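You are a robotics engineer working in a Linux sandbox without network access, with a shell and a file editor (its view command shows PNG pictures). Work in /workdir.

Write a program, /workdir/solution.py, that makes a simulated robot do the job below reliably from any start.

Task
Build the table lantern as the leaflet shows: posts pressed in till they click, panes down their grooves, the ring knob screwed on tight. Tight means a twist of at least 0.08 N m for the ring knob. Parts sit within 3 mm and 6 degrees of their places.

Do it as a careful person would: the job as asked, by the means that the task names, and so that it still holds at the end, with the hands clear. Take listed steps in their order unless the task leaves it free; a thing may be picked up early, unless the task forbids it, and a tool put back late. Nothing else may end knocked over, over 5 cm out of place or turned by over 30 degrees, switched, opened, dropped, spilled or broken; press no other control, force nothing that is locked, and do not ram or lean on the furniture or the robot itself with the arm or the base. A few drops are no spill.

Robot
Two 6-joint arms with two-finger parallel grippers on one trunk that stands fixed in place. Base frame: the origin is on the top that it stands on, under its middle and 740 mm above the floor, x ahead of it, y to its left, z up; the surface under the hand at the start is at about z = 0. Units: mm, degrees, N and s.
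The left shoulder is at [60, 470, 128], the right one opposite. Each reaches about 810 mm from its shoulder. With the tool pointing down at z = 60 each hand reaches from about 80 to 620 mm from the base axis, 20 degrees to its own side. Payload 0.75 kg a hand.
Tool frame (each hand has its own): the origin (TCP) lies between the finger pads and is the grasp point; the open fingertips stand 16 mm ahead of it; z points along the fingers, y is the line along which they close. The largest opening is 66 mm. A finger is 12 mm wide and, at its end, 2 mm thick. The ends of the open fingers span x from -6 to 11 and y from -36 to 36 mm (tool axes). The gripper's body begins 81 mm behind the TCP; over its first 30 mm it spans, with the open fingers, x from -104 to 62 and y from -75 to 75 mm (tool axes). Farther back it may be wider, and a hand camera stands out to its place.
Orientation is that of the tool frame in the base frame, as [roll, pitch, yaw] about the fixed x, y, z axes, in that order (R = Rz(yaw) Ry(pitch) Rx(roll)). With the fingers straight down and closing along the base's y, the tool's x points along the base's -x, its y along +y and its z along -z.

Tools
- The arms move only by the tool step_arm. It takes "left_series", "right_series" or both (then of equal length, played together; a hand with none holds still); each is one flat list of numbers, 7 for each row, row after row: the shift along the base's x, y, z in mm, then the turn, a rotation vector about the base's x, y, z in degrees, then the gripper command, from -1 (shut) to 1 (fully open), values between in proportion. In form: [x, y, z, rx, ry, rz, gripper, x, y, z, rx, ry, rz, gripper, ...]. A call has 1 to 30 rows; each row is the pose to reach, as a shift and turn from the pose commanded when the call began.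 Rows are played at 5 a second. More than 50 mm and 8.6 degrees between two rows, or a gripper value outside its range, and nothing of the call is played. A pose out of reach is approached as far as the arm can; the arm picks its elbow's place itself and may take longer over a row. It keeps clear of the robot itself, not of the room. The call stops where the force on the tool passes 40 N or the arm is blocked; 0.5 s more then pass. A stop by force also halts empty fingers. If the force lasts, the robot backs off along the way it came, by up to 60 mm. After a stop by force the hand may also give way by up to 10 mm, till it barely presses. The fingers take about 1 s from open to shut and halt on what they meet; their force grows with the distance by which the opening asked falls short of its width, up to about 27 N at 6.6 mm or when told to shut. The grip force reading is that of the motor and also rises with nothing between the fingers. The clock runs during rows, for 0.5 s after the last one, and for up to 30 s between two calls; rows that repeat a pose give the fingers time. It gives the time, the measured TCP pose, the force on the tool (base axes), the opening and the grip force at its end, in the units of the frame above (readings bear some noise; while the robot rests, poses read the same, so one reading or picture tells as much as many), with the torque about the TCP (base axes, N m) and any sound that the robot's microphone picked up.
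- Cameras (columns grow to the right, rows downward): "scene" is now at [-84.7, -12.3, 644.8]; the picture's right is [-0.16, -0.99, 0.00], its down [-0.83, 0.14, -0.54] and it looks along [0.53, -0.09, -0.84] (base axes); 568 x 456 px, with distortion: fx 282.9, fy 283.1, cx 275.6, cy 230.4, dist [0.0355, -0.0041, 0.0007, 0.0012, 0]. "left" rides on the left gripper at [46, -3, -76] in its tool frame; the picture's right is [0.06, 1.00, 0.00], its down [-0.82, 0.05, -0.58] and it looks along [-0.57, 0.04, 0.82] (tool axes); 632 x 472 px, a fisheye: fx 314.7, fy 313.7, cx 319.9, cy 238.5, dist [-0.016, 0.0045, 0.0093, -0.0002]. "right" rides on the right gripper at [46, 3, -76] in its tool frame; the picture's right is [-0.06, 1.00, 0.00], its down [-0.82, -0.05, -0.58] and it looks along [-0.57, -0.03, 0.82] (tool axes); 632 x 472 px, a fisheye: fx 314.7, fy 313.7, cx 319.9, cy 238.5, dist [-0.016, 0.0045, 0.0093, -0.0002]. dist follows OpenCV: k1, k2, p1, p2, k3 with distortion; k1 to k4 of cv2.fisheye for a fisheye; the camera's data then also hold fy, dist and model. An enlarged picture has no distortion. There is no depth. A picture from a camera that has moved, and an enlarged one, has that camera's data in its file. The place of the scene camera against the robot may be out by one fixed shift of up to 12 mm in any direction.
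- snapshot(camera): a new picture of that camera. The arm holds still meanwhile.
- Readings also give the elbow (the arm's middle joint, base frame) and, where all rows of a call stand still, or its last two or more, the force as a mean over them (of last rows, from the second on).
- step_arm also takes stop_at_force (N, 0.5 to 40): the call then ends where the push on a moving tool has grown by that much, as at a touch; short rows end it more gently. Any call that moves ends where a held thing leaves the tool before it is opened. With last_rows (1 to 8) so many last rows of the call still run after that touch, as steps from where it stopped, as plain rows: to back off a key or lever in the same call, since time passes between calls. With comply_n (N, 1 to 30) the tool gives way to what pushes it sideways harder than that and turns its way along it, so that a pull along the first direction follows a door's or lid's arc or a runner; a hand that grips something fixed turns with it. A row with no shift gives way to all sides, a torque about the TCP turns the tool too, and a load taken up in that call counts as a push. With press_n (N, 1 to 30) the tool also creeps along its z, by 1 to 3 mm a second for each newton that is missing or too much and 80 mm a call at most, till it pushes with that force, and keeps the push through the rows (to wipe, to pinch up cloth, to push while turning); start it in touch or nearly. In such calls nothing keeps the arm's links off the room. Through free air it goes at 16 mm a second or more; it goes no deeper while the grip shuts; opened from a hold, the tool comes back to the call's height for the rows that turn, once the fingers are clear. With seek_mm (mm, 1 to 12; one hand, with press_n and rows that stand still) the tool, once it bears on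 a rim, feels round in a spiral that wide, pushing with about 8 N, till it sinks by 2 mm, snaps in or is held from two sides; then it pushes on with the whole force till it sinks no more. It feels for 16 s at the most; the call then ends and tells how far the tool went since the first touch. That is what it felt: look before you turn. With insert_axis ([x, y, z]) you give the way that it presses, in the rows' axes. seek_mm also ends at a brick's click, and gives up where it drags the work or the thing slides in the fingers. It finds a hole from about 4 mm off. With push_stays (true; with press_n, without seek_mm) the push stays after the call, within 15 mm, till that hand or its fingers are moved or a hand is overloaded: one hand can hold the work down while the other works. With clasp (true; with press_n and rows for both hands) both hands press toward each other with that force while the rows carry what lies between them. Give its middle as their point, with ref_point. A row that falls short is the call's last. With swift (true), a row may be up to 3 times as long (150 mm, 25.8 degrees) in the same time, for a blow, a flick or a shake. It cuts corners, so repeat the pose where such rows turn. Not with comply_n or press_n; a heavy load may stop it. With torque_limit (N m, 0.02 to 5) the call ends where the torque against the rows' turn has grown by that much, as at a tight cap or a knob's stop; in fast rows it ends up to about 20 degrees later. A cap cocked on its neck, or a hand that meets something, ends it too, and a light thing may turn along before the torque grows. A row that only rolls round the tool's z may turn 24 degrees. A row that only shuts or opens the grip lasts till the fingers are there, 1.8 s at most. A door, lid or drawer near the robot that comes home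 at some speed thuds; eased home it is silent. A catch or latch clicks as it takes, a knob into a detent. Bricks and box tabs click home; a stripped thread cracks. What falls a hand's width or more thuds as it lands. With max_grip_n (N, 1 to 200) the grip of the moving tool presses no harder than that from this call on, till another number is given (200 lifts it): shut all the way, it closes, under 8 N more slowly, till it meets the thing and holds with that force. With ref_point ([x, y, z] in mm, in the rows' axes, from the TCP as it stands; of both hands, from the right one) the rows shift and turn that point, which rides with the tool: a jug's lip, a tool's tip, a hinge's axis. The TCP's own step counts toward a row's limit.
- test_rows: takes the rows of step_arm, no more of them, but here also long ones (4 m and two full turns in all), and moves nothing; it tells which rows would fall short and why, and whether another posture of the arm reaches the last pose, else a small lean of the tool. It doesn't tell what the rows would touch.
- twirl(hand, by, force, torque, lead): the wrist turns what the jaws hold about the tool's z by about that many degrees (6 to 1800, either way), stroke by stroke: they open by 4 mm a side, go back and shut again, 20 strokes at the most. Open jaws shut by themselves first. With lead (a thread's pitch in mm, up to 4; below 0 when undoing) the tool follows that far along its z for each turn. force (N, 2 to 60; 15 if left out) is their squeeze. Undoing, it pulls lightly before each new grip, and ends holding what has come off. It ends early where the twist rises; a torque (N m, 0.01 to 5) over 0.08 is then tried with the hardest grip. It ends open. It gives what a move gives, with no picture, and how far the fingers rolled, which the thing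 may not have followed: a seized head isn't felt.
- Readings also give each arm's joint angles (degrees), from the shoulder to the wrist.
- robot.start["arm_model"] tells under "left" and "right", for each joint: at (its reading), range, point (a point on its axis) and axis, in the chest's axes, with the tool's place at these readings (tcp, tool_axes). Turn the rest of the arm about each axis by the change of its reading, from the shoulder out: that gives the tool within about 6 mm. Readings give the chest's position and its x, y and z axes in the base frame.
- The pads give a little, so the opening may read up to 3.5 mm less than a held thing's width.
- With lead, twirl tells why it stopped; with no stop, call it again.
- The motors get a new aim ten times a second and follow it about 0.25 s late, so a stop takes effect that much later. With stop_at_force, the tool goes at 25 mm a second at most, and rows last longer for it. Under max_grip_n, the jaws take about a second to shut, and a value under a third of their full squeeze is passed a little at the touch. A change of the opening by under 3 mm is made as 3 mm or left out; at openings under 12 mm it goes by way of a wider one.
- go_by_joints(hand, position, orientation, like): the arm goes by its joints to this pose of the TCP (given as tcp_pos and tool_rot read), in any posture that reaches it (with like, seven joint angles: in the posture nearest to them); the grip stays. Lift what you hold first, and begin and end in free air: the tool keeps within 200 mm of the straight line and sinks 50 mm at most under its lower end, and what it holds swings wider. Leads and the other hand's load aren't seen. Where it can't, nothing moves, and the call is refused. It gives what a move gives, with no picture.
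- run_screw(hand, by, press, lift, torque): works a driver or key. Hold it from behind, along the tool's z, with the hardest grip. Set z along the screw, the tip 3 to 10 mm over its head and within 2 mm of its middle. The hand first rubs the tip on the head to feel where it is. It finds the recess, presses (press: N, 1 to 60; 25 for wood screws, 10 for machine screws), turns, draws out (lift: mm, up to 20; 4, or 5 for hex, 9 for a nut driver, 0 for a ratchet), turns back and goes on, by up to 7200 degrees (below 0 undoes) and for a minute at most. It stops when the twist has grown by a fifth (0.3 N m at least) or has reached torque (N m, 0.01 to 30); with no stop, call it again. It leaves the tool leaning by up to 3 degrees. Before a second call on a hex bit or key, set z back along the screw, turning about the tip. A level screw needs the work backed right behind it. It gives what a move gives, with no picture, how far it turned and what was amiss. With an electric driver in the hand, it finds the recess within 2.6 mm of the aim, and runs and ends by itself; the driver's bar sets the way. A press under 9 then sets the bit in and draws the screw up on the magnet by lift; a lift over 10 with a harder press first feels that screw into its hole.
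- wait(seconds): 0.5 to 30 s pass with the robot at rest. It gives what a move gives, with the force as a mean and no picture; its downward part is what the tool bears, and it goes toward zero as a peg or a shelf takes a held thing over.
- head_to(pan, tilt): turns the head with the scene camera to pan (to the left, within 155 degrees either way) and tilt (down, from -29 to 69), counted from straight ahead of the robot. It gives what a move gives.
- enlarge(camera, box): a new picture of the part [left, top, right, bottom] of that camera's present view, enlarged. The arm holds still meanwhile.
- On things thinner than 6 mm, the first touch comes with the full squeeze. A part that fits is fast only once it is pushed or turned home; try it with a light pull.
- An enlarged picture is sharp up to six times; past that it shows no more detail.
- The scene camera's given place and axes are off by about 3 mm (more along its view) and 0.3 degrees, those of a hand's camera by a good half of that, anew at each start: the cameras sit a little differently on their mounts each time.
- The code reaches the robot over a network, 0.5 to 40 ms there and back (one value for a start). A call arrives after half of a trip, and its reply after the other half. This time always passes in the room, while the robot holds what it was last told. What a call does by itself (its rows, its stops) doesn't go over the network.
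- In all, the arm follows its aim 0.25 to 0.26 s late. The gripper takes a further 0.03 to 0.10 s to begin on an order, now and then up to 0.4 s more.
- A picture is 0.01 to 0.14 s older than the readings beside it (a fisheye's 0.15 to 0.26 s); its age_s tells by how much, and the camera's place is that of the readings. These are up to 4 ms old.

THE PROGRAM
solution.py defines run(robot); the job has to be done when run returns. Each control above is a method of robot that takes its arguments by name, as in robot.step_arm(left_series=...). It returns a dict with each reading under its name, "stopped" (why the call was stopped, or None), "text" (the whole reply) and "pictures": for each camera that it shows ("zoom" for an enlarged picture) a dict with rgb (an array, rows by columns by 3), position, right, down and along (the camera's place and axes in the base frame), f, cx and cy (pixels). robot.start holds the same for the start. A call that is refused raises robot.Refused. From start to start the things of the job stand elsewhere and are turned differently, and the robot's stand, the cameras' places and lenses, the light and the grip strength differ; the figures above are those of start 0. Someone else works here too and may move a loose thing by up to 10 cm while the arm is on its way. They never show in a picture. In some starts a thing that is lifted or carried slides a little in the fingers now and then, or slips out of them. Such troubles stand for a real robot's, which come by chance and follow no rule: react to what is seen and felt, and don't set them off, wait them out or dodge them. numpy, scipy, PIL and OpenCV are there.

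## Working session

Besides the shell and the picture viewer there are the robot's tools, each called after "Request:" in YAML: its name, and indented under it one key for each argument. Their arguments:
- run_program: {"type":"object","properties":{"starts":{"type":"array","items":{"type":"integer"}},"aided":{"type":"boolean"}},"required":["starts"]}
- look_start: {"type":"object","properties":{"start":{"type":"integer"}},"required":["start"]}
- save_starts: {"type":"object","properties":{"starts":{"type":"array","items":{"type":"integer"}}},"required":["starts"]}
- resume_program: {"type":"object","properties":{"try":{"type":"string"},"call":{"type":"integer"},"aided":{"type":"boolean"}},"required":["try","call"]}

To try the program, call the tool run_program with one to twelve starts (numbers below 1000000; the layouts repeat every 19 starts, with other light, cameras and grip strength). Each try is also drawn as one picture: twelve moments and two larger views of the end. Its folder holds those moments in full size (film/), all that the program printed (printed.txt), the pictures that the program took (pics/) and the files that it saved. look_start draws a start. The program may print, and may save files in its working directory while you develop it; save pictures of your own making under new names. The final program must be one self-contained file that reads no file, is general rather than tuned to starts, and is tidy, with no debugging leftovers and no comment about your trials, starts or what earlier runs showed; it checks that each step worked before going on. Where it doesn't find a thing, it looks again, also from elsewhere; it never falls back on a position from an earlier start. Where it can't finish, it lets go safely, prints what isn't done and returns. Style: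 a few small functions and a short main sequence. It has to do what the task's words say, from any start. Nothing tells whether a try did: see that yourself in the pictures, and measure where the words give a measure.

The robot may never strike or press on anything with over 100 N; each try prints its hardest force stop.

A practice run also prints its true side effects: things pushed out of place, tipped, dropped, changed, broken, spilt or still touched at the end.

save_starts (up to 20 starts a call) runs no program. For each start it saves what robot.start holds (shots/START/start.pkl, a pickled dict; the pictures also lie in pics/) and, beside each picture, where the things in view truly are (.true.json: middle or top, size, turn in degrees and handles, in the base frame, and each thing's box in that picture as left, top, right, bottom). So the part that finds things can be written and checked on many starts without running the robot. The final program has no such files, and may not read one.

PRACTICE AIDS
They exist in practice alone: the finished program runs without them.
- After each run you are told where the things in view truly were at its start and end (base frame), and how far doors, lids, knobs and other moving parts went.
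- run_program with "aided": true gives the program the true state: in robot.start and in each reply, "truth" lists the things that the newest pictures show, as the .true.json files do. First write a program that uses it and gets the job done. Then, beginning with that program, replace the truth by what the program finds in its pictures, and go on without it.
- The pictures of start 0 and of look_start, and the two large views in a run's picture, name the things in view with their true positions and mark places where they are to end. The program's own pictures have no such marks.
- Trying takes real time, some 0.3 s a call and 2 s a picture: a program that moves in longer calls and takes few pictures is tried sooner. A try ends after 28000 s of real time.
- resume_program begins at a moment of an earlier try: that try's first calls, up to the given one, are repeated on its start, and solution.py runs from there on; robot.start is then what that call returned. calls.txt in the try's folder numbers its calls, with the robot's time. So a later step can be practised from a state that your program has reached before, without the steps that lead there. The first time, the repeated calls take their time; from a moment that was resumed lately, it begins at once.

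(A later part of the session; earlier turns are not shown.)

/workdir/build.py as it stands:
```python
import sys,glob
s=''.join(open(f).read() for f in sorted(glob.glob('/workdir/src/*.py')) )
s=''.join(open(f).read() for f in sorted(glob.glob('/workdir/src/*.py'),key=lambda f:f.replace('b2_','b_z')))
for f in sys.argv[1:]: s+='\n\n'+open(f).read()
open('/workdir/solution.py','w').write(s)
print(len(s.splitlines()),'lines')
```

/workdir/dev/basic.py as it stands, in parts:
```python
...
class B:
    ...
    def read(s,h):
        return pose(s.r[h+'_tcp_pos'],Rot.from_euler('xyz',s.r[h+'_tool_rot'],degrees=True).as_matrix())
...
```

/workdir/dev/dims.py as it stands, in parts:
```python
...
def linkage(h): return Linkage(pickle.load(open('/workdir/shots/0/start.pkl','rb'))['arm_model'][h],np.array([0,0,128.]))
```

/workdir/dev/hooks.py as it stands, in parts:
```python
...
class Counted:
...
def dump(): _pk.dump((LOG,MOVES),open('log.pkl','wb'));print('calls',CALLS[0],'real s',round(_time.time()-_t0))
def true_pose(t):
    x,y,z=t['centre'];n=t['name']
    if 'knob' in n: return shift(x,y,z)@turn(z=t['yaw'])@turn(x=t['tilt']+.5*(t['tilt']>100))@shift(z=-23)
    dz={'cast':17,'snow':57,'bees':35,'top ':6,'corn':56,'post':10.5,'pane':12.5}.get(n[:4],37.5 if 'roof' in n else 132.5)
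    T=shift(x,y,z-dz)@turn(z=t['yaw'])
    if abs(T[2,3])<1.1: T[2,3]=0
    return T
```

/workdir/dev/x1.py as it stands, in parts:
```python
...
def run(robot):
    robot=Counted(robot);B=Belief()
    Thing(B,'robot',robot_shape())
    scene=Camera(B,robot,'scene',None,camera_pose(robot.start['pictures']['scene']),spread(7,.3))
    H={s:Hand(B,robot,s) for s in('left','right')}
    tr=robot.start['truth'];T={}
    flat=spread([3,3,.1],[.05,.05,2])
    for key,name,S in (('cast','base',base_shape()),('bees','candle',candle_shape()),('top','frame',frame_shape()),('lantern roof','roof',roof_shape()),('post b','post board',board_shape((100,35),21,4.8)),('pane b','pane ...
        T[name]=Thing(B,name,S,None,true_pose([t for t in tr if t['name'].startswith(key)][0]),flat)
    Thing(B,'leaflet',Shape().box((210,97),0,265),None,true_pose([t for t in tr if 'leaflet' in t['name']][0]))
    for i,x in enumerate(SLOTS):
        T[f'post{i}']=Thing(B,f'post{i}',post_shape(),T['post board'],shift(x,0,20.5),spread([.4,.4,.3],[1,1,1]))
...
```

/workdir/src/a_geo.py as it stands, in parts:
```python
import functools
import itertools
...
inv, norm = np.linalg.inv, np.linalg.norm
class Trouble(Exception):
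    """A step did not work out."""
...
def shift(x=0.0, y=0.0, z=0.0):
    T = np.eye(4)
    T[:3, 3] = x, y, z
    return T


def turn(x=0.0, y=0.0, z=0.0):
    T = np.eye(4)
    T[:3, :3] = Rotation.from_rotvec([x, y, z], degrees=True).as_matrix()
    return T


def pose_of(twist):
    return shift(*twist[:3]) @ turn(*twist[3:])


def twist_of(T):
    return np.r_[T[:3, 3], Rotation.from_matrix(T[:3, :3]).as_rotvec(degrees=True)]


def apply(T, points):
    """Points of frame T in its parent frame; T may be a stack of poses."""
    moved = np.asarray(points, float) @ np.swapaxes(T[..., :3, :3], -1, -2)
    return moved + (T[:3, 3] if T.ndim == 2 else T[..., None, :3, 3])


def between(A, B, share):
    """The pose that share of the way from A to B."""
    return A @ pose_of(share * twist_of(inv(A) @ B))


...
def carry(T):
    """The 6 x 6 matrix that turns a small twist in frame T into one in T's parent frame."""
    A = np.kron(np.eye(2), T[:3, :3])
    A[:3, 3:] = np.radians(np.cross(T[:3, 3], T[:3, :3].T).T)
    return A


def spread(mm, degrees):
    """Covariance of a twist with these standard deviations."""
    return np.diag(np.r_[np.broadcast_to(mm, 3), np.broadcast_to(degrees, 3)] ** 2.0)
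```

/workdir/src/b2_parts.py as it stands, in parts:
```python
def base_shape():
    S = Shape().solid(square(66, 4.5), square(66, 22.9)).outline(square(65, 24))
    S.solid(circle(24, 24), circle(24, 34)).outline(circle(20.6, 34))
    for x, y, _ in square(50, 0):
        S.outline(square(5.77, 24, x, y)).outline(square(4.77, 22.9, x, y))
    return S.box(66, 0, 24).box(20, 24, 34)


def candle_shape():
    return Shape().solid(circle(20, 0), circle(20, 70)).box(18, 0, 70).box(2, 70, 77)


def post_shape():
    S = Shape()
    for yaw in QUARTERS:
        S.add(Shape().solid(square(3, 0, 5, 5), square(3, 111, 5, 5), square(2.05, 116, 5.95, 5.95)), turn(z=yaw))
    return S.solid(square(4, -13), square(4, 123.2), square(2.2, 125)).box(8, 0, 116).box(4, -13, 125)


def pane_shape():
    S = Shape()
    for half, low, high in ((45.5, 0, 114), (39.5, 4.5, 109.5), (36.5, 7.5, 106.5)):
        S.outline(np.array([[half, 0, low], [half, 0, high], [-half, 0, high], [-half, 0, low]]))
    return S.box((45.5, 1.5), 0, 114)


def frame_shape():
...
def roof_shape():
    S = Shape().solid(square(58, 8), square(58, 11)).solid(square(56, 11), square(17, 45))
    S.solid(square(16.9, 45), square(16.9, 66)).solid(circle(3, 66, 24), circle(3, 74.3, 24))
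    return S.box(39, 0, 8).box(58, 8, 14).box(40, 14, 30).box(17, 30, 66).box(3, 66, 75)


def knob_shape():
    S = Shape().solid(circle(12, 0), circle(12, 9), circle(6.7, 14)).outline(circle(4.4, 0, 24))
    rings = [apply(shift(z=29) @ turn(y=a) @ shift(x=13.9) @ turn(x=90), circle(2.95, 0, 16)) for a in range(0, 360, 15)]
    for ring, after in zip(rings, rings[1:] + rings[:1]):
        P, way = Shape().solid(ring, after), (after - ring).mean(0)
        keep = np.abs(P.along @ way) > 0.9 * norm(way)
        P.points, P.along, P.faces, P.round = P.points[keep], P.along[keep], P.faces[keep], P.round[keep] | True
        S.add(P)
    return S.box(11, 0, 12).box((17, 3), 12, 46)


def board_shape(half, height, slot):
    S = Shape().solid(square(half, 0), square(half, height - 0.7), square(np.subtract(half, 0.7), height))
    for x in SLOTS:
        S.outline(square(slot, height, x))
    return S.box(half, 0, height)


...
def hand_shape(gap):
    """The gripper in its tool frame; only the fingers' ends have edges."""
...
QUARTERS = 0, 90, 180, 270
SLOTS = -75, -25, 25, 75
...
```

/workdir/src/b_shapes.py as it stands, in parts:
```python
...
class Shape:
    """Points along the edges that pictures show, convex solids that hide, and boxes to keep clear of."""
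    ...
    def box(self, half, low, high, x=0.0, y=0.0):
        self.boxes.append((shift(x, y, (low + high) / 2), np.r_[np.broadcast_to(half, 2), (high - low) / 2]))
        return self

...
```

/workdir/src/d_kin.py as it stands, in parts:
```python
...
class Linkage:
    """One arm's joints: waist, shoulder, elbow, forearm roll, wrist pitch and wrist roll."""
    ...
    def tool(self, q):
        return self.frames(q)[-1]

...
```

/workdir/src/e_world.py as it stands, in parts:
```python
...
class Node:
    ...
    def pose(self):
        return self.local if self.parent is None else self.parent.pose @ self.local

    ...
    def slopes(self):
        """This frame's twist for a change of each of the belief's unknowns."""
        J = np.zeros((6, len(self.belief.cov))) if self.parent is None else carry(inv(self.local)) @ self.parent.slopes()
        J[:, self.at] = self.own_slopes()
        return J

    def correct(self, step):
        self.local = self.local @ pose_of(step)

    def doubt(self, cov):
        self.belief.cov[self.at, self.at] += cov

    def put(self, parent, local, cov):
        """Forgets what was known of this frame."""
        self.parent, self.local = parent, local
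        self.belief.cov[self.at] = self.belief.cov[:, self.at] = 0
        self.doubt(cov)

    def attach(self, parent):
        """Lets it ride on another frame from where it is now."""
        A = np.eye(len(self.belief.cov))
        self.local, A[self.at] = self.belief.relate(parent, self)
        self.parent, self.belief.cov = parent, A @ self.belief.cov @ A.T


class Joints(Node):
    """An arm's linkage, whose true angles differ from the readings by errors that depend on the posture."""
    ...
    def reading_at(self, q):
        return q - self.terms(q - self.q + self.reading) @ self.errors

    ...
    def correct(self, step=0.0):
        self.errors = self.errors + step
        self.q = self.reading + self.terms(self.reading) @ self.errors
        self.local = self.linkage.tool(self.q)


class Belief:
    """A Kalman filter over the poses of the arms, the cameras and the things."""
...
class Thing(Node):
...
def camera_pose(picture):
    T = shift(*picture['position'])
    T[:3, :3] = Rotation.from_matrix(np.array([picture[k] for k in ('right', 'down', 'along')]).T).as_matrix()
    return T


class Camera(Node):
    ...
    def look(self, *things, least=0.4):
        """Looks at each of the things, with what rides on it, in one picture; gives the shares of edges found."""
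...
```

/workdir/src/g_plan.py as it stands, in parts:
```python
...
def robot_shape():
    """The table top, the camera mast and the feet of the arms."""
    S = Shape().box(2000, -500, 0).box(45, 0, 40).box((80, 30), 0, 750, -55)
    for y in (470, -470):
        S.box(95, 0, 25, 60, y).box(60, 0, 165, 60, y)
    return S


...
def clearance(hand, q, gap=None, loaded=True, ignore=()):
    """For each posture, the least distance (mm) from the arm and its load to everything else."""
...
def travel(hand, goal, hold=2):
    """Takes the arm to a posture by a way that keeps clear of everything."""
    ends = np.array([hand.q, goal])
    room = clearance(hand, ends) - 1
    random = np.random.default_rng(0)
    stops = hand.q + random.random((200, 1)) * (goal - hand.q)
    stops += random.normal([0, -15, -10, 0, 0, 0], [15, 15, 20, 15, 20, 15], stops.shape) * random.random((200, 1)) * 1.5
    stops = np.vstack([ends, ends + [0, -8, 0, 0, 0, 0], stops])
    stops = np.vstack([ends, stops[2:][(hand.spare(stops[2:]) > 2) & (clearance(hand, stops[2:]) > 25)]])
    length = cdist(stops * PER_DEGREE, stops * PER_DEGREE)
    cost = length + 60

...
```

```bash
cd /workdir
cat > src/f_arm.py <<'E'


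# ---------------------------------------------------------------- moving an arm

PLAY = np.array([0.25, 0.42, 0.5, 0.15, 0.15, 0.3])     # degrees by which each moving joint trails its aim
SWAY = spread(1.2, 0.3)                                 # the tool's error beyond the joints' errors
PER_DEGREE = np.array([8, 9, 6, 3, 3.5, 1.5])           # mm that the hand travels for a degree of each joint
SHOULDER = np.array([0, 1.0, 0, 0, 0, 0])


class Hand(Thing):
    """One arm's tool frame, with its camera, and the moves that make up for the joints' friction."""

    def __init__(self, belief, robot, side):
        self.robot, self.linkage = robot, Linkage(robot.start['arm_model'][side], np.array([0, 0, 128.0]))
        self.joints = Joints(belief, self.linkage)
        super().__init__(belief, side, None, self.joints, np.eye(4), SWAY)
        self.note(robot.start)
        mount = inv(self.read) @ camera_pose(robot.start['pictures'][side])
        self.camera = Camera(belief, robot, side, self, mount, spread(1.7, 0.2))
        self.opening = 66.0
        self.lose_aim()

    @property
    def q(self):
        return self.joints.q

    def lose_aim(self):
        """For when the robot has changed the commanded pose by itself."""
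        self.sag, self.slack = np.array([0, -0.7, -0.7, 0, 0, 0]), np.zeros(6)
        self.aim, self.aim_known = self.joints.reading + self.sag, False

    def find_aim(self):
        """In free air: commands the present pose outright, so that later rows start from a known pose."""
        if not self.aim_known:
            self.lose_aim()
            T = self.linkage.tool(self.aim)
            turned = Rotation.from_matrix(T[:3, :3]).as_euler('xyz', degrees=True)
            with contextlib.suppress(self.robot.Refused):
                self.note(self.robot.go_by_joints(hand=self.name, position=T[:3, 3].tolist(), orientation=turned.tolist(),
                                                  like=self.reply[self.name + '_joint angles']))
                self.aim_known = True

    def note(self, reply):
        """Takes in the readings of a reply."""
        self.reply, self.gap = reply, reply[self.name + '_finger_gap']
        self.shape = hand_shape(round(self.gap, 1))
        self.read = shift(*reply[self.name + '_tcp_pos'])
        self.read[:3, :3] = Rotation.from_euler('xyz', reply[self.name + '_tool_rot'], degrees=True).as_matrix()
        reading = np.array(reply[self.name + '_joint angles'])[Linkage.USED] * self.linkage.signs
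        J, miss = self.linkage.slopes(reading), twist_of(inv(self.linkage.tool(reading)) @ self.read)
        reading = reading + J.T @ np.linalg.solve(J @ J.T + spread(1.5, 1), miss)
        if self.joints.reading is not None:
            kept = np.exp(-norm((reading - self.joints.reading) * PER_DEGREE) / 400)
            self.local = pose_of(kept * twist_of(self.local))
            self.belief.cov[self.at] *= kept
            self.belief.cov[:, self.at] *= kept
            self.doubt((1 - kept ** 2) * SWAY)
        self.joints.reading = reading
        self.joints.correct()

    def angles(self, T):
        return self.linkage.angles(T @ inv(self.local))

    def pose_at(self, q):
        return self.linkage.tool(q) @ self.local

    def spare(self, q):
        """Degrees left to the nearest joint limit; below 0 where the posture is not to be had."""
        inward = self.linkage.signs[0]
        low = np.array([min(76.5 * inward, -62 * inward), -100, 20, -170, 10, -172])
        high = np.array([max(76.5 * inward, -62 * inward), 68, 145, 170, 124, 172])
        reading = q - self.q + self.joints.reading
        return np.nan_to_num(np.minimum(reading - low, high - reading).min(-1), nan=-99)

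    def follow(self, path, hold=1, free=True, **stops):
        """Plays true joint angles row by row. In free air it learns how far the arm sags from its aim."""
        at, aim, aims, used = self.joints.reading, self.aim, [], False
        for q in path:
            reading = self.joints.reading_at(q)
            moves = np.abs(reading - at) * PER_DEGREE > 0.25
            self.slack = np.where(moves, np.sign(reading - at) * PLAY, self.slack)
            at, aim, used = np.where(moves, reading, at), np.where(moves, reading + self.sag + self.slack, aim), used | moves
            aims.append(aim)
        done = self.play(aims + aims[-1:] * hold, **stops)
        if done and free:
            self.sag = self.sag + 0.7 * used * (at - self.joints.reading)
        return done

    def play(self, aims, **stops):
        """Commands these joint angles; tells whether all rows were played."""
        for first in range(0, len(aims), 30):
            start, rows = self.linkage.tool(self.aim), []
            for self.aim in aims[first:first + 30]:
                T = self.linkage.tool(self.aim)
                rows += [*(T - start)[:3, 3], *twist_of(T @ inv(start))[3:], self.opening / 33 - 1]
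            self.note(self.robot.step_arm(**{self.name + '_series': [float(x) for x in rows]}, **stops))
            if self.reply['stopped'] or 'out of reach' in self.reply['text']:
                self.lose_aim()
                return False
        return True

    def swing(self, postures, hold=2):
        """Goes through the postures by the joints."""
        path = []
        for a, b in zip([self.q, *postures], postures):
            ways = np.diff([twist_of(inv(self.pose_at(q)) @ self.pose_at(q + (b - a) / 100)) for q in (a, (a + b) / 2, b)], 0)
            rows = int(max(norm(ways[:, :3], axis=1).max() / 0.36, norm(ways[:, 3:], axis=1).max() / 0.068)) + 1
            path += list(np.linspace(a, b, rows + 1)[1:]) + [b]
        if not self.follow(path, hold):
            raise Trouble(f'the {self.name} arm was stopped on its way')

    def line(self, T, pace=10.0, **how):
        """Goes straight to a tool pose, by pace mm a row."""
        way = twist_of(inv(self.pose) @ T)
        rows = int(max(norm(way[:3]), 3 * norm(way[3:])) / pace) + 1
        path = self.angles(np.array([between(self.pose, T, (i + 1) / rows) for i in range(rows)]))
        if self.spare(path).min() < -2:
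            raise Trouble(f'the {self.name} arm cannot reach')
        return self.follow(path, **how)

    def settle(self, T, point, within=0.6, tries=6):
        """In free air, takes this point of the tool frame to where it is at the pose T. The big joints
        stick and slip by millimetres, so the wrist takes out what is left sideways."""
        for _ in range(tries):
            miss, twist = apply(T, point) - apply(self.pose, point), twist_of(T @ inv(self.pose))[3:]
            if norm(miss[:2]) > 4 or abs(miss[2]) > 2 or norm(twist[:2]) > 0.9:
                self.line(T)
            elif norm(miss[:2]) > within or abs(twist[2]) > 0.5:
                J = carry(shift(*-apply(self.pose, point)) @ self.pose) @ self.linkage.slopes(self.q)
                weight = np.array([1, 1, 0.2, 0.5, 0.5, 1.2])
                step = np.linalg.lstsq(weight[:, None] * J[:, 3:], weight * np.r_[miss, twist], rcond=None)[0]
                self.follow([self.q + np.r_[0, 0, 0, step]])
            else:
                break

    def grip(self, opening, **how):
        self.opening = min(opening, 66.0)
        self.play([self.aim] * 3, **how)
E
sed -i 's/^import functools/import contextlib\nimport functools/' src/a_geo.py
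sed -i 's/ways = np.diff(\[twist_of(inv(self.pose_at(q)) @ self.pose_at(q + (b - a) \/ 100)) for q in (a, (a + b) \/ 2, b)\], 0)/ways = np.array([self.linkage.slopes(q) @ (b - a) for q in np.linspace(a, b, 5)])/; s/.max() \/ 0.36, /.max() \/ 36, /; s/.max() \/ 0.068))/.max() \/ 6.5))/' src/f_arm.py
python3 - <<'E'
s=open('/workdir/src/g_plan.py').read()
s=s.replace('''    ends = np.array([hand.q, goal])
''','''    hand.find_aim()
    ends = np.array([hand.q, goal])
''')
open('/workdir/src/g_plan.py','w').write(s)
E
cat > src/h_parts.py <<'E'


# ---------------------------------------------------------------- how each part is taken and put in

def holds(point, yaws, tilts, pad=(3.6, 0, 11)):
    """Tool poses on a part that have the pads at this point of it."""
    return np.array([shift(*point) @ turn(z=yaw) @ turn(y=180 + tilt) @ shift(*np.negative(pad))
                     for yaw in yaws for tilt in tilts])


@dataclasses.dataclass
class Kind:
    name: str
    shape: Shape
    width: float        # between the fingers
    opening: float      # of the fingers before and after
    holds: np.ndarray
    depth: float        # the way by which the fingers come and go
    lift: float         # the way up till it is clear of where it stood
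    entry: float        # its height over its place when it first meets what takes it
    turns: tuple        # the turns about its z that leave it the same
    foot: float = 0.0   # the height of its leading end in its own frame


TILTS = range(-60, 61, 5)
BASE = Kind('base', base_shape(), 48, 66, holds((0, 0, 31), range(0, 360, 10), range(-30, 31, 10)), 30, 0, 0, QUARTERS)
CANDLE = Kind('candle', candle_shape(), 40, 62, holds((0, 0, 50), range(0, 360, 20), range(-60, 61, 10)), 45, 40, 10,
              tuple(range(0, 360, 20)))
POST = Kind('post', post_shape(), 16, 36, holds((0, 0, 80), QUARTERS, TILTS), 65, 40, 13, QUARTERS, -13)
PANE = Kind('pane', pane_shape(), 3, 24, holds((0, 0, 84), (0, 180), TILTS), 50, 45, 125, (0, 180))
FRAME = Kind('top frame', frame_shape(), 21, 42,
             np.vstack([turn(z=a) @ holds((0, 50.5, 7.5), (0, 180), TILTS) for a in QUARTERS]), 30, 40, 9, QUARTERS)
ROOF = Kind('roof', roof_shape(), 34, 56, holds((0, 0, 55), QUARTERS, TILTS), 40, 40, 8, QUARTERS)
KNOB = Kind('ring knob', knob_shape(), 33.7, 56, holds((0, 0, 29), (90, 270), range(-180, 180, 5), (3.6, 0, 12.5)),
            35, 40, 9, tuple(range(0, 360, 20)))


class Part(Thing):
    def __init__(self, belief, kind, *where):
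        super().__init__(belief, kind.name, kind.shape, *where)
        self.kind = kind


def effort(hand, poses):
    """How awkward these tool poses are, summed over the first axis; infinite where one is out of reach."""
    q = hand.angles(poses)
    spare = hand.spare(q)
    cost = 4 / (spare.clip(0) + 2) + 3 * (1 + poses[..., 2, 2]) + ((60 - q[..., 2]).clip(0) / 40) ** 2
    return np.where(spare > 1, cost + (q[..., 3] / 100) ** 2 + (q[..., 5] / 300) ** 2, np.inf).sum(0)


def taking(kind, at):
    """The tool's poses before, at and after the grip."""
    return np.array([at @ shift(z=-kind.depth), at, shift(z=kind.lift) @ at])


def leaving(kind, at):
    """The tool's poses before, at and after a part is put in."""
    return np.array([shift(z=kind.entry + 5) @ at, at, at @ shift(z=-kind.depth)])


def choose(hands, part, places):
    """The easiest clear way to take the part and put it at one of the places: (cost, hand, hold, place)."""
    kind, options = part.kind, []
    for hand in hands:
        costs = effort(hand, taking(kind, part.pose @ kind.holds))
        for hold, cost in zip(kind.holds, costs):
            if cost < np.inf:
                cost += cramp(hand, part, taking(kind, part.pose @ hold))
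                more = effort(hand, leaving(kind, places @ hold))
                options += [(cost + m, hand, hold, place) for m, place in zip(more, places) if cost + m < np.inf]
    best = (np.inf, None, None, None)
    for cost, hand, hold, place in sorted(options, key=lambda o: o[0])[:400]:
        if cost < best[0]:
            cost += cramp(hand, part, leaving(kind, place @ hold))
            best = min(best, (cost, hand, hold, place), key=lambda o: o[0])
    return best


def cramp(hand, part, poses):
    """How near the open hand comes to other things at these tool poses, as a cost."""
    room = clearance(hand, hand.angles(poses), part.kind.opening, False, [part]).min()
    return 8 / (room + 4) if room > 0.5 else np.inf
E
sed -i 's/^import functools/import dataclasses\nimport functools/' src/a_geo.py
cat > src/j_job.py <<'E'


# ---------------------------------------------------------------- the job

class Bench:
    """The robot and the things on its table."""

    def __init__(self, robot):
        self.robot, self.belief = robot, Belief()
        Thing(self.belief, 'robot', robot_shape())
        self.scene = Camera(self.belief, robot, 'scene', None, camera_pose(robot.start['pictures']['scene']), spread(7, 0.3))
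        self.hands = self.left, self.right = [Hand(self.belief, robot, side) for side in ('left', 'right')]


def rest_posture(hand):
    return np.array([5 * hand.linkage.signs[0], -35, 75, 0, 110, 0])


def park(hand):
    if np.abs(hand.q - rest_posture(hand)).max() > 5:
        travel(hand, rest_posture(hand))


def pick(bench, hand, part, hold):
    """Grips the part and lifts it."""
    kind = part.kind
    hand.opening = kind.opening
    travel(hand, hand.angles(part.pose @ hold @ shift(z=-kind.depth)) - 4 * SHOULDER)
    if isinstance(part.parent, Thing):
        hand.camera.look(part.parent, least=0.3)
    hand.camera.look(part, least=0.3)
    hand.line(part.pose @ hold @ shift(z=-kind.depth), 20)
    hand.camera.look(part, least=0.3)
    hand.line(part.pose @ hold @ shift(z=-5), 10)
    hand.settle(part.pose @ hold, (3.6, 0, 11), 1.0)
    hand.camera.look(part, least=0.3)
    hand.grip(0)
    print('gap', hand.gap, 'hold error', twist_of(inv(hold) @ inv(part.pose) @ hand.pose))
    part.attach(hand)
    part.doubt(carry(hold) @ spread([0.7, 3, 0.7], [3, 1, 3]) @ carry(hold).T)
    hand.line(shift(z=kind.lift) @ hand.pose, 6, hold=2)
    hand.camera.look(part, least=0.3)
    bench.scene.look(part, least=0.3)
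    print('held', twist_of(inv(hold) @ inv(part.local)), hand.gap)


def offset(part, seat, place):
    """The part's twist from its place on the seat."""
    return twist_of(inv(seat.pose @ place) @ part.pose)


def line_up(bench, hand, part, seat, place, height):
    """Holds the part where the shoulder alone, lowering it by height, takes it to its entry."""
    q = hand.angles(seat.pose @ place @ shift(z=part.kind.entry) @ inv(part.local))
    reach = norm((part.pose[:3, 3] - hand.linkage.shoulder)[:2])
    hand.settle(hand.pose_at(q - SHOULDER * np.degrees(height / reach)), apply(part.local, [0, 0, part.kind.foot]))


def watch(bench, hand, part, seat):
    hand.camera.look(seat, part, least=0.3)
    bench.scene.look(seat, part, least=0.3)


def put_in(bench, hand, part, seat, place):
    kind = part.kind
    travel(hand, hand.angles(seat.pose @ place @ shift(z=kind.entry) @ inv(part.local)) - 3.5 * SHOULDER)
    watch(bench, hand, part, seat)
    line_up(bench, hand, part, seat, place, 5)
    print('hover', offset(part, seat, place))
    watch(bench, hand, part, seat)
    print('hover', offset(part, seat, place))
    line_up(bench, hand, part, seat, place, 4)
    print('hover', offset(part, seat, place))
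    hand.follow(np.linspace(hand.q, hand.q + 1.2 * SHOULDER, 4)[1:], free=False)
    print('enter', offset(part, seat, place), hand.reply[hand.name + '_force'])
    for z in (0, -5, -10):
        hand.line(seat.pose @ place @ shift(z=z) @ inv(part.local), 4, free=False)
        print('down', z, offset(part, seat, place), hand.reply[hand.name + '_force'])


def let_go(bench, hand, part, seat, place):
    hand.line(hand.pose @ shift(z=-0.5), free=False)
    hand.grip(part.kind.opening)
    part.put(seat, place, spread(1, 1))
    hand.line(hand.pose @ shift(z=-part.kind.depth), 12, hold=2)
    hand.camera.look(seat, least=0.3)
    hand.camera.look(part, least=0.3)
    bench.scene.look(seat, part, least=0.3)
    print('left at', offset(part, seat, place))
E
cat >> dev/hooks.py <<'E'
class _P(_pk.Pickler):
    def persistent_id(s,o):
        if isinstance(o,Counted): return 'robot'
        for k in ('Kind','Shape'):
            pass
        if isinstance(o,type) and globals().get(o.__name__) is o: return o.__name__
        if isinstance(o,Kind):
            for k,v in globals().items():
                if v is o: return k
def save(bench,tag):
    with open(f'state_{tag}.pkl','wb') as f: _P(f).dump((bench,CALLS[0]))
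    print(f'SAVED {tag} at call {CALLS[0]} clock {bench.robot.clock}')
def load(robot,path):
    class U(_pk.Unpickler):
        def persistent_load(s,k): return robot if k=='robot' else globals()[k]
    bench,CALLS[0]=U(open(path,'rb')).load()
    for n in bench.belief.nodes:
        if isinstance(n,Part): n.shape=n.kind.shape
    return bench
def from_truth(bench):
    B=bench.belief;tr=bench.robot.start['truth'];flat=spread([3,3,.1],[.05,.05,2])
    P=lambda key:true_pose([t for t in tr if t['name'].startswith(key)][0])
    bench.base,bench.candle,bench.frame,bench.roof=(Part(B,k,None,P(n),flat) for k,n in((BASE,'cast'),(CANDLE,'bees'),(FRAME,'top'),(ROOF,'lantern roof')))
    bench.knob=Part(B,KNOB,None,P('ring'),spread(2,3))
    bench.post_board=Thing(B,'post board',board_shape((100,35),21,4.8),None,P('post b'),flat)
    bench.pane_board=Thing(B,'pane board',board_shape((100,60),25,(2.25,46.6)),None,P('pane b'),flat)
    Thing(B,'leaflet',Shape().box((210,97),0,265),None,P('lantern leaflet'))
    bench.posts=[Part(B,POST,bench.post_board,shift(x,0,20.5),spread([.4,.4,.3],[1,1,1])) for x in SLOTS]
    bench.panes=[Part(B,PANE,bench.pane_board,shift(x,0,25)@turn(y=-1.75)@turn(z=90)@shift(z=-18),spread([.7,.5,.3],[1.5,.2,.4])) for x in SLOTS]
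def told(bench,key):
    print('   truth',[(t['centre'],t['yaw'],t['tilt']) for t in bench.robot.truth or [] if key in t['name']])
E
cat > dev/x4.py <<'E'
def job(b,hand,part,place):
    t0=_time.time();places=np.array([b.base.pose@place@turn(z=a) for a in part.kind.turns])
    cost,hand,hold,pl=choose([hand],part,places);print('==',part.name,cost,round(_time.time()-t0,1),twist_of(hold) if hand else '');pl=inv(b.base.pose)@pl
    pick(b,hand,part,hold);put_in(b,hand,part,b.base,pl);return pl
def run(robot):
    robot=Counted(robot);b=Bench(robot);from_truth(b)
    try:
        for h in b.hands:
            h.find_aim();h.swing([h.q+[0,-15,0,0,0,0],rest_posture(h)],hold=3);h.camera.look(h)
        for t in (b.base,b.frame,b.roof,b.candle,b.post_board,b.pane_board,b.knob): b.scene.look(t)
        for h in b.hands:
            for yaw,z in ((-60,220),(60,160)):
                t=b.pane_board if h is b.left else b.roof
                travel(h,h.angles(shift(t.pose[0,3]-30,t.pose[1,3],z+50)@turn(z=yaw)@turn(y=180)));h.camera.look(t)
            park(h)
        save(b,'survey')
        pl=job(b,b.right,b.candle,shift(z=24));let_go(b,b.right,b.candle,b.base,pl);told(b,'candle');park(b.right)
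        save(b,'candle')
        pl=job(b,b.left,b.posts[0],shift(50,50,24));save(b,'post')
        h=b.left
        for z in (-15,-20,-25,-30,-35,-40):
            h.line(b.base.pose@pl@shift(z=z)@inv(b.posts[0].local),3,free=False)
            print('down',z,offset(b.posts[0],b.base,pl),h.reply['left_force'],h.reply['left_ft_torque'])
            if abs(h.reply['left_force'][2])>30:break
        let_go(b,h,b.posts[0],b.base,pl);told(b,'post')
    finally: dump()
E
python3 build.py dev/hooks.py dev/x4.py; python3 -c "import solution"
```

```text
1116 linesTraceback (most recent call last):
  File "<string>", line 1, in <module>
    import solution
  File "/workdir/solution.py", line 865, in <module>
    KNOB = Kind('ring knob', knob_shape(), 33.7, 56, holds((0, 0, 29), (90, 270), range(-180, 180, 5), (3.6, 0, 12.5)),
                             ~~~~~~~~~~^^
  File "/workdir/solution.py", line 184, in knob_shape
    P, way = Shape().solid(ring, after), (after - ring).mean(0)
             ~~~~~~~~~~~~~^^^^^^^^^^^^^
  File "/workdir/solution.py", line 93, in solid
    hull = ConvexHull(np.vstack(rings))
  File "scipy/spatial/_qhull.pyx", line 2492, in scipy.spatial._qhull.ConvexHull.__init__
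  File "scipy/spatial/_qhull.pyx", line 356, in scipy.spatial._qhull._Qhull.__init__
scipy.spatial._qhull.QhullError: QH6154 Qhull precision error: Initial simplex is flat (facet 1 is coplanar with the interior point)

While executing:  | qhull i Qt
Options selected for Qhull 2020.2.r 2020/08/31:
  run-id 6238158  incidence  Qtriangulate  _pre-merge  _zero-centrum
  _max-width 9.5  Error-roundoff 4e-14  _one-merge 2.8e-13
  _near-inside 1.4e-12  Visible-distance 8e-14  U-max-coplanar 8e-14
  Width-outside 1.6e-13  _wide-facet 4.8e-13  _maxoutside 3.2e-13

The input to qhull appears to be less than 3 dimensional, or a
computation has overflowed.

Qhull could not construct a clearly convex simplex from points:
- p18(v4):    16 4.6e-16    27
- p4(v3):    14 6.6e-16    32
- p0(v2):    17     0    29
- p25(v1):    11 -2.5e-16    25

The center point is coplanar with a facet, or a vertex is coplanar
with a neighboring facet.  The maximum round off error for
computing distances is 4e-14.  The center point, facets and distances
to the center point are as follows:

center point    14.31 2.169e-16    28.21

facet p4 p0 p25 distance= -1.9e-16
facet p18 p0 p25 distance= -5.7e-16
facet p18 p4 p25 distance= -1.8e-16
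facet p18 p4 p0 distance= -6.5e-16

These points either have a maximum or minimum x-coordinate, or
they maximize the determinant for k coordinates.  Trial points
are first selected from points that maximize a coordinate.

The min and max coordinates for each dimension are:
  0:      10.5     16.85  difference= 6.348
  1:  -6.55e-16  6.55e-16  difference= 1.31e-15
  2:     22.48     31.95  difference= 9.472

If the input should be full dimensional, you have several options that
may determine an initial simplex:
  - use 'QJ'  to joggle the input and make it full dimensional
  - use 'QbB' to scale the points to the unit cube
  - use 'QR0' to randomly rotate the input for different maximum points
  - use 'Qs'  to search all points for the initial simplex
  - use 'En'  to specify a maximum roundoff error less than 4e-14.
  - trace execution with 'T3' to see the determinant for each point.

If the input is lower dimensional:
  - use 'QJ' to joggle the input and make it full dimensional
  - use 'Qbk:0Bk:0' to delete coordinate k from the input.  You should
    pick the coordinate with the least range.  The hull will have the
    correct topology.
  - determine the flat containing the points, rotate the points
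    into a coordinate plane, and delete the other coordinates.
  - add one or more points to make the input full dimensional.
```

Request:
run_program:
  starts: [3]
  aided: true

```text
start 3: the program crashed; ended at 0 s after 0 calls; force stops 0; side effects: none; picture: runs/013_start3/film.png
truly, at the start (base frame, mm): cast lantern base middle [212.0, 26.0, 17.0], turned 39.0 degrees; snowflake pane middle [383.0, 376.0, 64.0], turned -9.0 degrees; snowflake pane middle [375.0, 326.0, 64.0], turned -9.0 degrees; snowflake pane middle [367.0, 277.0, 64.0], turned -9.0 degrees; snowflake pane middle [359.0, 228.0, 64.0], turned -9.0 degrees; beeswax candle middle [195.0, -303.0, 35.0], turned 161.0 degrees; top frame middle [139.0, -179.0, 6.0], turned -176.0 degrees; lantern roof middle [375.0, -184.0, 38.0], turned -60.0 degrees; corner post middle [196.0, 308.0, 76.0], turned -124.0 degrees; corner post middle [168.0, 266.0, 76.0], turned -124.0 degrees; corner post middle [141.0, 225.0, 76.0], turned -124.0 degrees; corner post middle [113.0, 183.0, 76.0], turned -124.0 degrees; ring knob middle [392.0, -331.0, 8.0], turned 67.0 degrees; pane board middle [371.0, 300.0, 13.0], turned -99.0 degrees; lantern leaflet middle [581.0, 10.0, 133.0], turned -89.0 degrees; post board middle [154.0, 246.0, 11.0], turned -124.0 degrees
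truly, at the end (base frame, mm): cast lantern base middle [212.0, 26.0, 17.0], turned 39.0 degrees; snowflake pane middle [383.0, 376.0, 64.0], turned -9.0 degrees; snowflake pane middle [375.0, 326.0, 64.0], turned -9.0 degrees; snowflake pane middle [367.0, 277.0, 64.0], turned -9.0 degrees; snowflake pane middle [359.0, 228.0, 64.0], turned -9.0 degrees; beeswax candle middle [195.0, -303.0, 35.0], turned 161.0 degrees; top frame middle [139.0, -179.0, 6.0], turned -176.0 degrees; lantern roof middle [375.0, -184.0, 38.0], turned -60.0 degrees; corner post middle [196.0, 308.0, 76.0], turned -124.0 degrees; corner post middle [168.0, 266.0, 76.0], turned -124.0 degrees; corner post middle [141.0, 225.0, 76.0], turned -124.0 degrees; corner post middle [113.0, 183.0, 76.0], turned -124.0 degrees; ring knob middle [392.0, -331.0, 8.0], turned 67.0 degrees; pane board middle [371.0, 300.0, 13.0], turned -99.0 degrees; lantern leaflet middle [581.0, 10.0, 133.0], turned -89.0 degrees; post board middle [154.0, 246.0, 11.0], turned -124.0 degrees
hull.__init__
scipy.spatial._qhull.QhullError: QH6154 Qhull precision error: Initial simplex is flat (facet 1 is coplanar with the interior point)

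While executing:  | qhull i Qt
Options selected for Qhull 2020.2.r 2020/08/31:
  run-id 6607912  incidence  Qtriangulate  _pre-merge  _zero-centrum
  _max-width 9.5  Error-roundoff 4e-14  _one-merge 2.8e-13
  _near-inside 1.4e-12  Visible-distance 8e-14  U-max-coplanar 8e-14
  Width-outside 1.6e-13  _wide-facet 4.8e-13  _maxoutside 3.2e-13

The input to qhull appears to be less than 3 dimensional, or a
computation has overflowed.

Qhull could not construct a clearly convex simplex from points:
- p18(v4):    16 4.6e-16    27
- p4(v3):    14 6.6e-16    32
- p0(v2):    17     0    29
- p25(v1):    11 -2.5e-16    25

The center point is coplanar with a facet, or a vertex is coplanar
with a neighboring facet.  The maximum round off error for
computing distances is 4e-14.  The center point, facets and distances
to the center point are as follows:

center point    14.31 2.169e-16    28.21

facet p4 p0 p25 distance= -1.9e-16
facet p18 p0 p25 distance= -5.7e-16
facet p18 p4 p25 distance= -1.8e-16
facet p18 p4 p0 distance= -6.5e-16

These points either have a maximum or minimum x-coordinate, or
they maximize the determinant for k coordinates.  Trial points
are first selected from points that maximize a coordinate.

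The min and max coordinates for each dimension are:
  0:      10.5     16.85  difference= 6.348
  1:  -6.55e-16  6.55e-16  difference= 1.31e-15
  2:     22.48     31.95  difference= 9.472

If the input should be full dimensional, you have several options that
may determine an initial simplex:
  - use 'QJ'  to joggle the input and make it full dimensional
  - use 'QbB' to scale the points to the unit cube
  - use 'QR0' to randomly rotate the input for different maximum points
  - use 'Qs'  to search all points for the initial simplex
  - use 'En'  to specify a maximum roundoff error less than 4e-14.
  - trace execution with 'T3' to see the determinant for each point.

If the input is lower dimensional:
  - use 'QJ' to joggle the input and make it full dimensional
  - use 'Qbk:0Bk:0' to delete coordinate k from the input.  You should
    pick the coordinate with the least range.  The hull will have the
    correct topology.
  - determine the flat containing the points, rotate the points
    into a coordinate plane, and delete the other coordinates.
  - add one or more points to make the input full dimensional.
```

```bash
cd /workdir; cat $(ls -d runs/* | tail -1)/printed.txt | cut -c1-170
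```

```text
Traceback (most recent call last):
  File "solution.py", line 865, in <module>
    KNOB = Kind('ring knob', knob_shape(), 33.7, 56, holds((0, 0, 29), (90, 270), range(-180, 180, 5), (3.6, 0, 12.5)),
                             ~~~~~~~~~~^^
  File "solution.py", line 184, in knob_shape
    P, way = Shape().solid(ring, after), (after - ring).mean(0)
             ~~~~~~~~~~~~~^^^^^^^^^^^^^
  File "solution.py", line 93, in solid
    hull = ConvexHull(np.vstack(rings))
  File "scipy/spatial/_qhull.pyx", line 2492, in scipy.spatial._qhull.ConvexHull.__init__
  File "scipy/spatial/_qhull.pyx", line 356, in scipy.spatial._qhull._Qhull.__init__
scipy.spatial._qhull.QhullError: QH6154 Qhull precision error: Initial simplex is flat (facet 1 is coplanar with the interior point)

While executing:  | qhull i Qt
Options selected for Qhull 2020.2.r 2020/08/31:
  run-id 6607912  incidence  Qtriangulate  _pre-merge  _zero-centrum
  _max-width 9.5  Error-roundoff 4e-14  _one-merge 2.8e-13
  _near-inside 1.4e-12  Visible-distance 8e-14  U-max-coplanar 8e-14
  Width-outside 1.6e-13  _wide-facet 4.8e-13  _maxoutside 3.2e-13

The input to qhull appears to be less than 3 dimensional, or a
computation has overflowed.

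Qhull could not construct a clearly convex simplex from points:
- p18(v4):    16 4.6e-16    27
- p4(v3):    14 6.6e-16    32
- p0(v2):    17     0    29
- p25(v1):    11 -2.5e-16    25

The center point is coplanar with a facet, or a vertex is coplanar
with a neighboring facet.  The maximum round off error for
computing distances is 4e-14.  The center point, facets and distances
to the center point are as follows:

center point    14.31 2.169e-16    28.21

facet p4 p0 p25 distance= -1.9e-16
facet p18 p0 p25 distance= -5.7e-16
facet p18 p4 p25 distance= -1.8e-16
facet p18 p4 p0 distance= -6.5e-16

These points either have a maximum or minimum x-coordinate, or
they maximize the determinant for k coordinates.  Trial points
are first selected from points that maximize a coordinate.

The min and max coordinates for each dimension are:
  0:      10.5     16.85  difference= 6.348
  1:  -6.55e-16  6.55e-16  difference= 1.31e-15
  2:     22.48     31.95  difference= 9.472

If the input should be full dimensional, you have several options that
may determine an initial simplex:
  - use 'QJ'  to joggle the input and make it full dimensional
  - use 'QbB' to scale the points to the unit cube
  - use 'QR0' to randomly rotate the input for different maximum points
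  - use 'Qs'  to search all points for the initial simplex
  - use 'En'  to specify a maximum roundoff error less than 4e-14.
  - trace execution with 'T3' to see the determinant for each point.

If the input is lower dimensional:
  - use 'QJ' to joggle the input and make it full dimensional
  - use 'Qbk:0Bk:0' to delete coordinate k from the input.  You should
    pick the coordinate with the least range.  The hull will have the
    correct topology.
  - determine the flat containing the points, rotate the points
    into a coordinate plane, and delete the other coordinates.
  - add one or more points to make the input full dimensional.
```

```bash
cd /workdir; sed -i 's/ @ shift(x=13.9) @ turn(x=90), circle/ @ shift(x=13.9), circle/' src/b2_parts.py; cat >> build.py <<'E'
import runpy;runpy.run_path('/workdir/solution.py')
E
python3 build.py dev/hooks.py dev/x4.py 2>&1 | tail -5; cat > last.sh <<'E'
#!/bin/bash
# last.sh [n-th last] : printed text of a run
cat $(ls -d /workdir/runs/* | tail -${1:-1} | head -1)/printed.txt | cut -c1-${2:-150}
E
chmod +x last.sh
```

```text
1116 lines
```

Request:
run_program:
  starts: [3]
  aided: true

```text
start 3: the program ran to its end; ended at 138 s after 102 calls; force stops 0; side effects: none; picture: runs/014_start3/film.png
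truly, at the start (base frame, mm): cast lantern base middle [212.0, 26.0, 17.0], turned 39.0 degrees; snowflake pane middle [383.0, 376.0, 64.0], turned -9.0 degrees; snowflake pane middle [375.0, 326.0, 64.0], turned -9.0 degrees; snowflake pane middle [367.0, 277.0, 64.0], turned -9.0 degrees; snowflake pane middle [359.0, 228.0, 64.0], turned -9.0 degrees; beeswax candle middle [195.0, -303.0, 35.0], turned 161.0 degrees; top frame middle [139.0, -179.0, 6.0], turned -176.0 degrees; lantern roof middle [375.0, -184.0, 38.0], turned -60.0 degrees; corner post middle [196.0, 308.0, 76.0], turned -124.0 degrees; corner post middle [168.0, 266.0, 76.0], turned -124.0 degrees; corner post middle [141.0, 225.0, 76.0], turned -124.0 degrees; corner post middle [113.0, 183.0, 76.0], turned -124.0 degrees; ring knob middle [392.0, -331.0, 8.0], turned 67.0 degrees; pane board middle [371.0, 300.0, 13.0], turned -99.0 degrees; lantern leaflet middle [581.0, 10.0, 133.0], turned -89.0 degrees; post board middle [154.0, 246.0, 11.0], turned -124.0 degrees
truly, at the end (base frame, mm): cast lantern base middle [212.0, 26.0, 17.0], turned 39.0 degrees; snowflake pane middle [383.0, 376.0, 64.0], turned -9.0 degrees; snowflake pane middle [375.0, 326.0, 64.0], turned -9.0 degrees; snowflake pane middle [367.0, 277.0, 64.0], turned -9.0 degrees; snowflake pane middle [359.0, 228.0, 64.0], turned -9.0 degrees; beeswax candle middle [211.0, 25.0, 59.0], turned 99.0 degrees; top frame middle [139.0, -179.0, 6.0], turned -176.0 degrees; lantern roof middle [375.0, -184.0, 38.0], turned -60.0 degrees; corner post middle [219.0, 96.0, 79.0], turned -51.0 degrees; corner post middle [168.0, 267.0, 76.0], turned -124.0 degrees; corner post middle [140.0, 225.0, 76.0], turned -124.0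 degrees; corner post middle [113.0, 183.0, 76.0], turned -124.0 degrees; ring knob middle [392.0, -331.0, 8.0], turned 67.0 degrees; post board middle [154.0, 246.0, 11.0], turned -124.0 degrees; pane board middle [371.0, 300.0, 13.0], turned -99.0 degrees; lantern leaflet middle [581.0, 10.0, 133.0], turned -89.0 degrees
2  0.5  0.1 -0.2  0.1] chi1 sd[0.4 0.2 0.3 0.1 0.2 0.7]
  [035 c70] scene>post 0.00 n0 d[ 0. -0.  0.  0. -0. -0.] chi0 sd[1.1 0.8 1.2 0.3 0.4 0.8]
held [-0.2 -0.3  1.7  0.2  0.2  0.3] 15.3
  [036 c72] left>base 0.82 n619 d[-0.3 -1.8  3.5 -0.3  0.3  0.3] chi2 sd[0.3 0.2 0.7 0.3 0.3 0.2]
  [037 c72] left>post 0.80 n320 d[-0.1 -0.   0.2 -0.  -0.  -0.1] chi0 sd[0.3 0.2 0.3 0.1 0.2 0.5]
  [038 c73] scene>base 0.78 n710 d[-0.2  0.2  0.7 -0.  -0.1  0. ] chi2 sd[0.3 0.2 0.6 0.1 0.1 0.1]
  [039 c73] scene>post 0.77 n157 d[-0.2  0.1  0.2 -0.1 -0.2  0.1] chi0 sd[0.3 0.4 1.  0.3 0.3 0.5]
hover [ 1.9 -1.4 20.  -0.4 -0.8  0.1]
  [040 c80] left>base 0.82 n572 d[ 0.2 -0.1  0.2  0.1  0.2  0. ] chi1 sd[0.2 0.1 0.5 0.2 0.3 0.1]
  [041 c80] left>post 0.83 n326 d[-0.1 -0.   0.1 -0.  -0.  -0. ] chi0 sd[0.2 0.1 0.2 0.1 0.1 0.4]
  [042 c81] scene>base 0.77 n711 d[-0.2  0.2  0.6 -0.  -0.1  0. ] chi1 sd[0.2 0.2 0.6 0.1 0.1 0.1]
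  [043 c81] scene>post 0.86 n169 d[ 0.2 -0.1  0.  -0.1 -0.1 -0.1] chi0 sd[0.3 0.4 0.9 0.3 0.2 0.4]
hover [ 1.8 -1.6 19.8 -0.3 -0.8  0. ]
hover [ 0.7  0.1 16.6  0.  -0.8  0.1]
enter [-0.5  0.3  8.4 -0.   0.3  0.3] [-1.0, -0.1, 0.0]
down 0 [-0.  -0.2  0.2 -0.   0.   0.1] [-0.3, -0.3, 5.0]
down -5 [ 1.8 -0.4 -0.1 -0.1 -0.5  0. ] [0.6, 0.4, 10.4]
down -10 [ 4.4 -1.  -0.3 -0.3 -1.3  0. ] [0.8, 0.5, 13.2]
SAVED post at call 90 clock 118.5
   ~~ ['heard: snap']
down -15 [ 4.6 -0.5 -1.3 -0.3 -1.4 -0.2] [-0.1, 2.7, 18.9] [0.23, -0.06, 0.08]
down -20 [ 4.3 -1.1 -1.6 -0.6 -1.8 -0.3] [-1.8, 7.1, 25.5] [0.32, 0.09, 0.07]
down -25 [ 4.9 -1.3 -2.  -0.7 -2.1 -0.2] [-3.1, 9.6, 25.6] [0.33, 0.04, -0.01]
down -30 [ 6.8 -1.  -7.5 -0.6 -2.4 -0.1] [-1.4, 7.3, 25.9] [0.35, 0.07, -0.01]
down -35 [  7.7  -1.  -13.3  -0.6  -2.6  -0.1] [-0.4, 5.0, 24.4] [0.24, 0.09, 0.0]
down -40 [  8.9  -1.2 -24.4  -0.7  -2.5   0.1] [0.7, 0.6, 17.8] [0.17, -0.01, 0.0]
  [044 c100] left>base 0.82 n1092 d[ 0.1 -0.2 -0.2  0.   0.1  0. ] chi0 sd[0.2 0.2 0.5 0.1 0.1 0.1]
  [045 c101] left>post 0.85 n364 d[-0.1  0.  -0.7  0.   0.1 -0.6] chi1 sd[0.2 0.1 0.4 0.1 0.1 0.4]
  [046 c102] scene>base 0.78 n1040 d[-0.2  0.1  0.4 -0.  -0.1 -0. ] chi1 sd[0.2 0.2 0.6 0.1 0.1 0.1]
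  [047 c102] scene>post 0.81 n266 d[ 0.1  0.  -0.1  0.1 -0.1 -0.2] chi0 sd[0.3 0.3 0.7 0.2 0.2 0.4]
left at [-0.1  0.  -0.5  0.   0.1 -0.5]
   truth [([219.0, 96.0, 79.0], -51.0, 0), ([168.0, 267.0, 76.0], -124.0, 0), ([140.0, 225.0, 76.0], -124.0, 0), ([113.0, 183.0, 76.0], -124.0, 0), ([154.0, 246.0, 11.0], -124.0, 0)]
calls 102 real s 234
```

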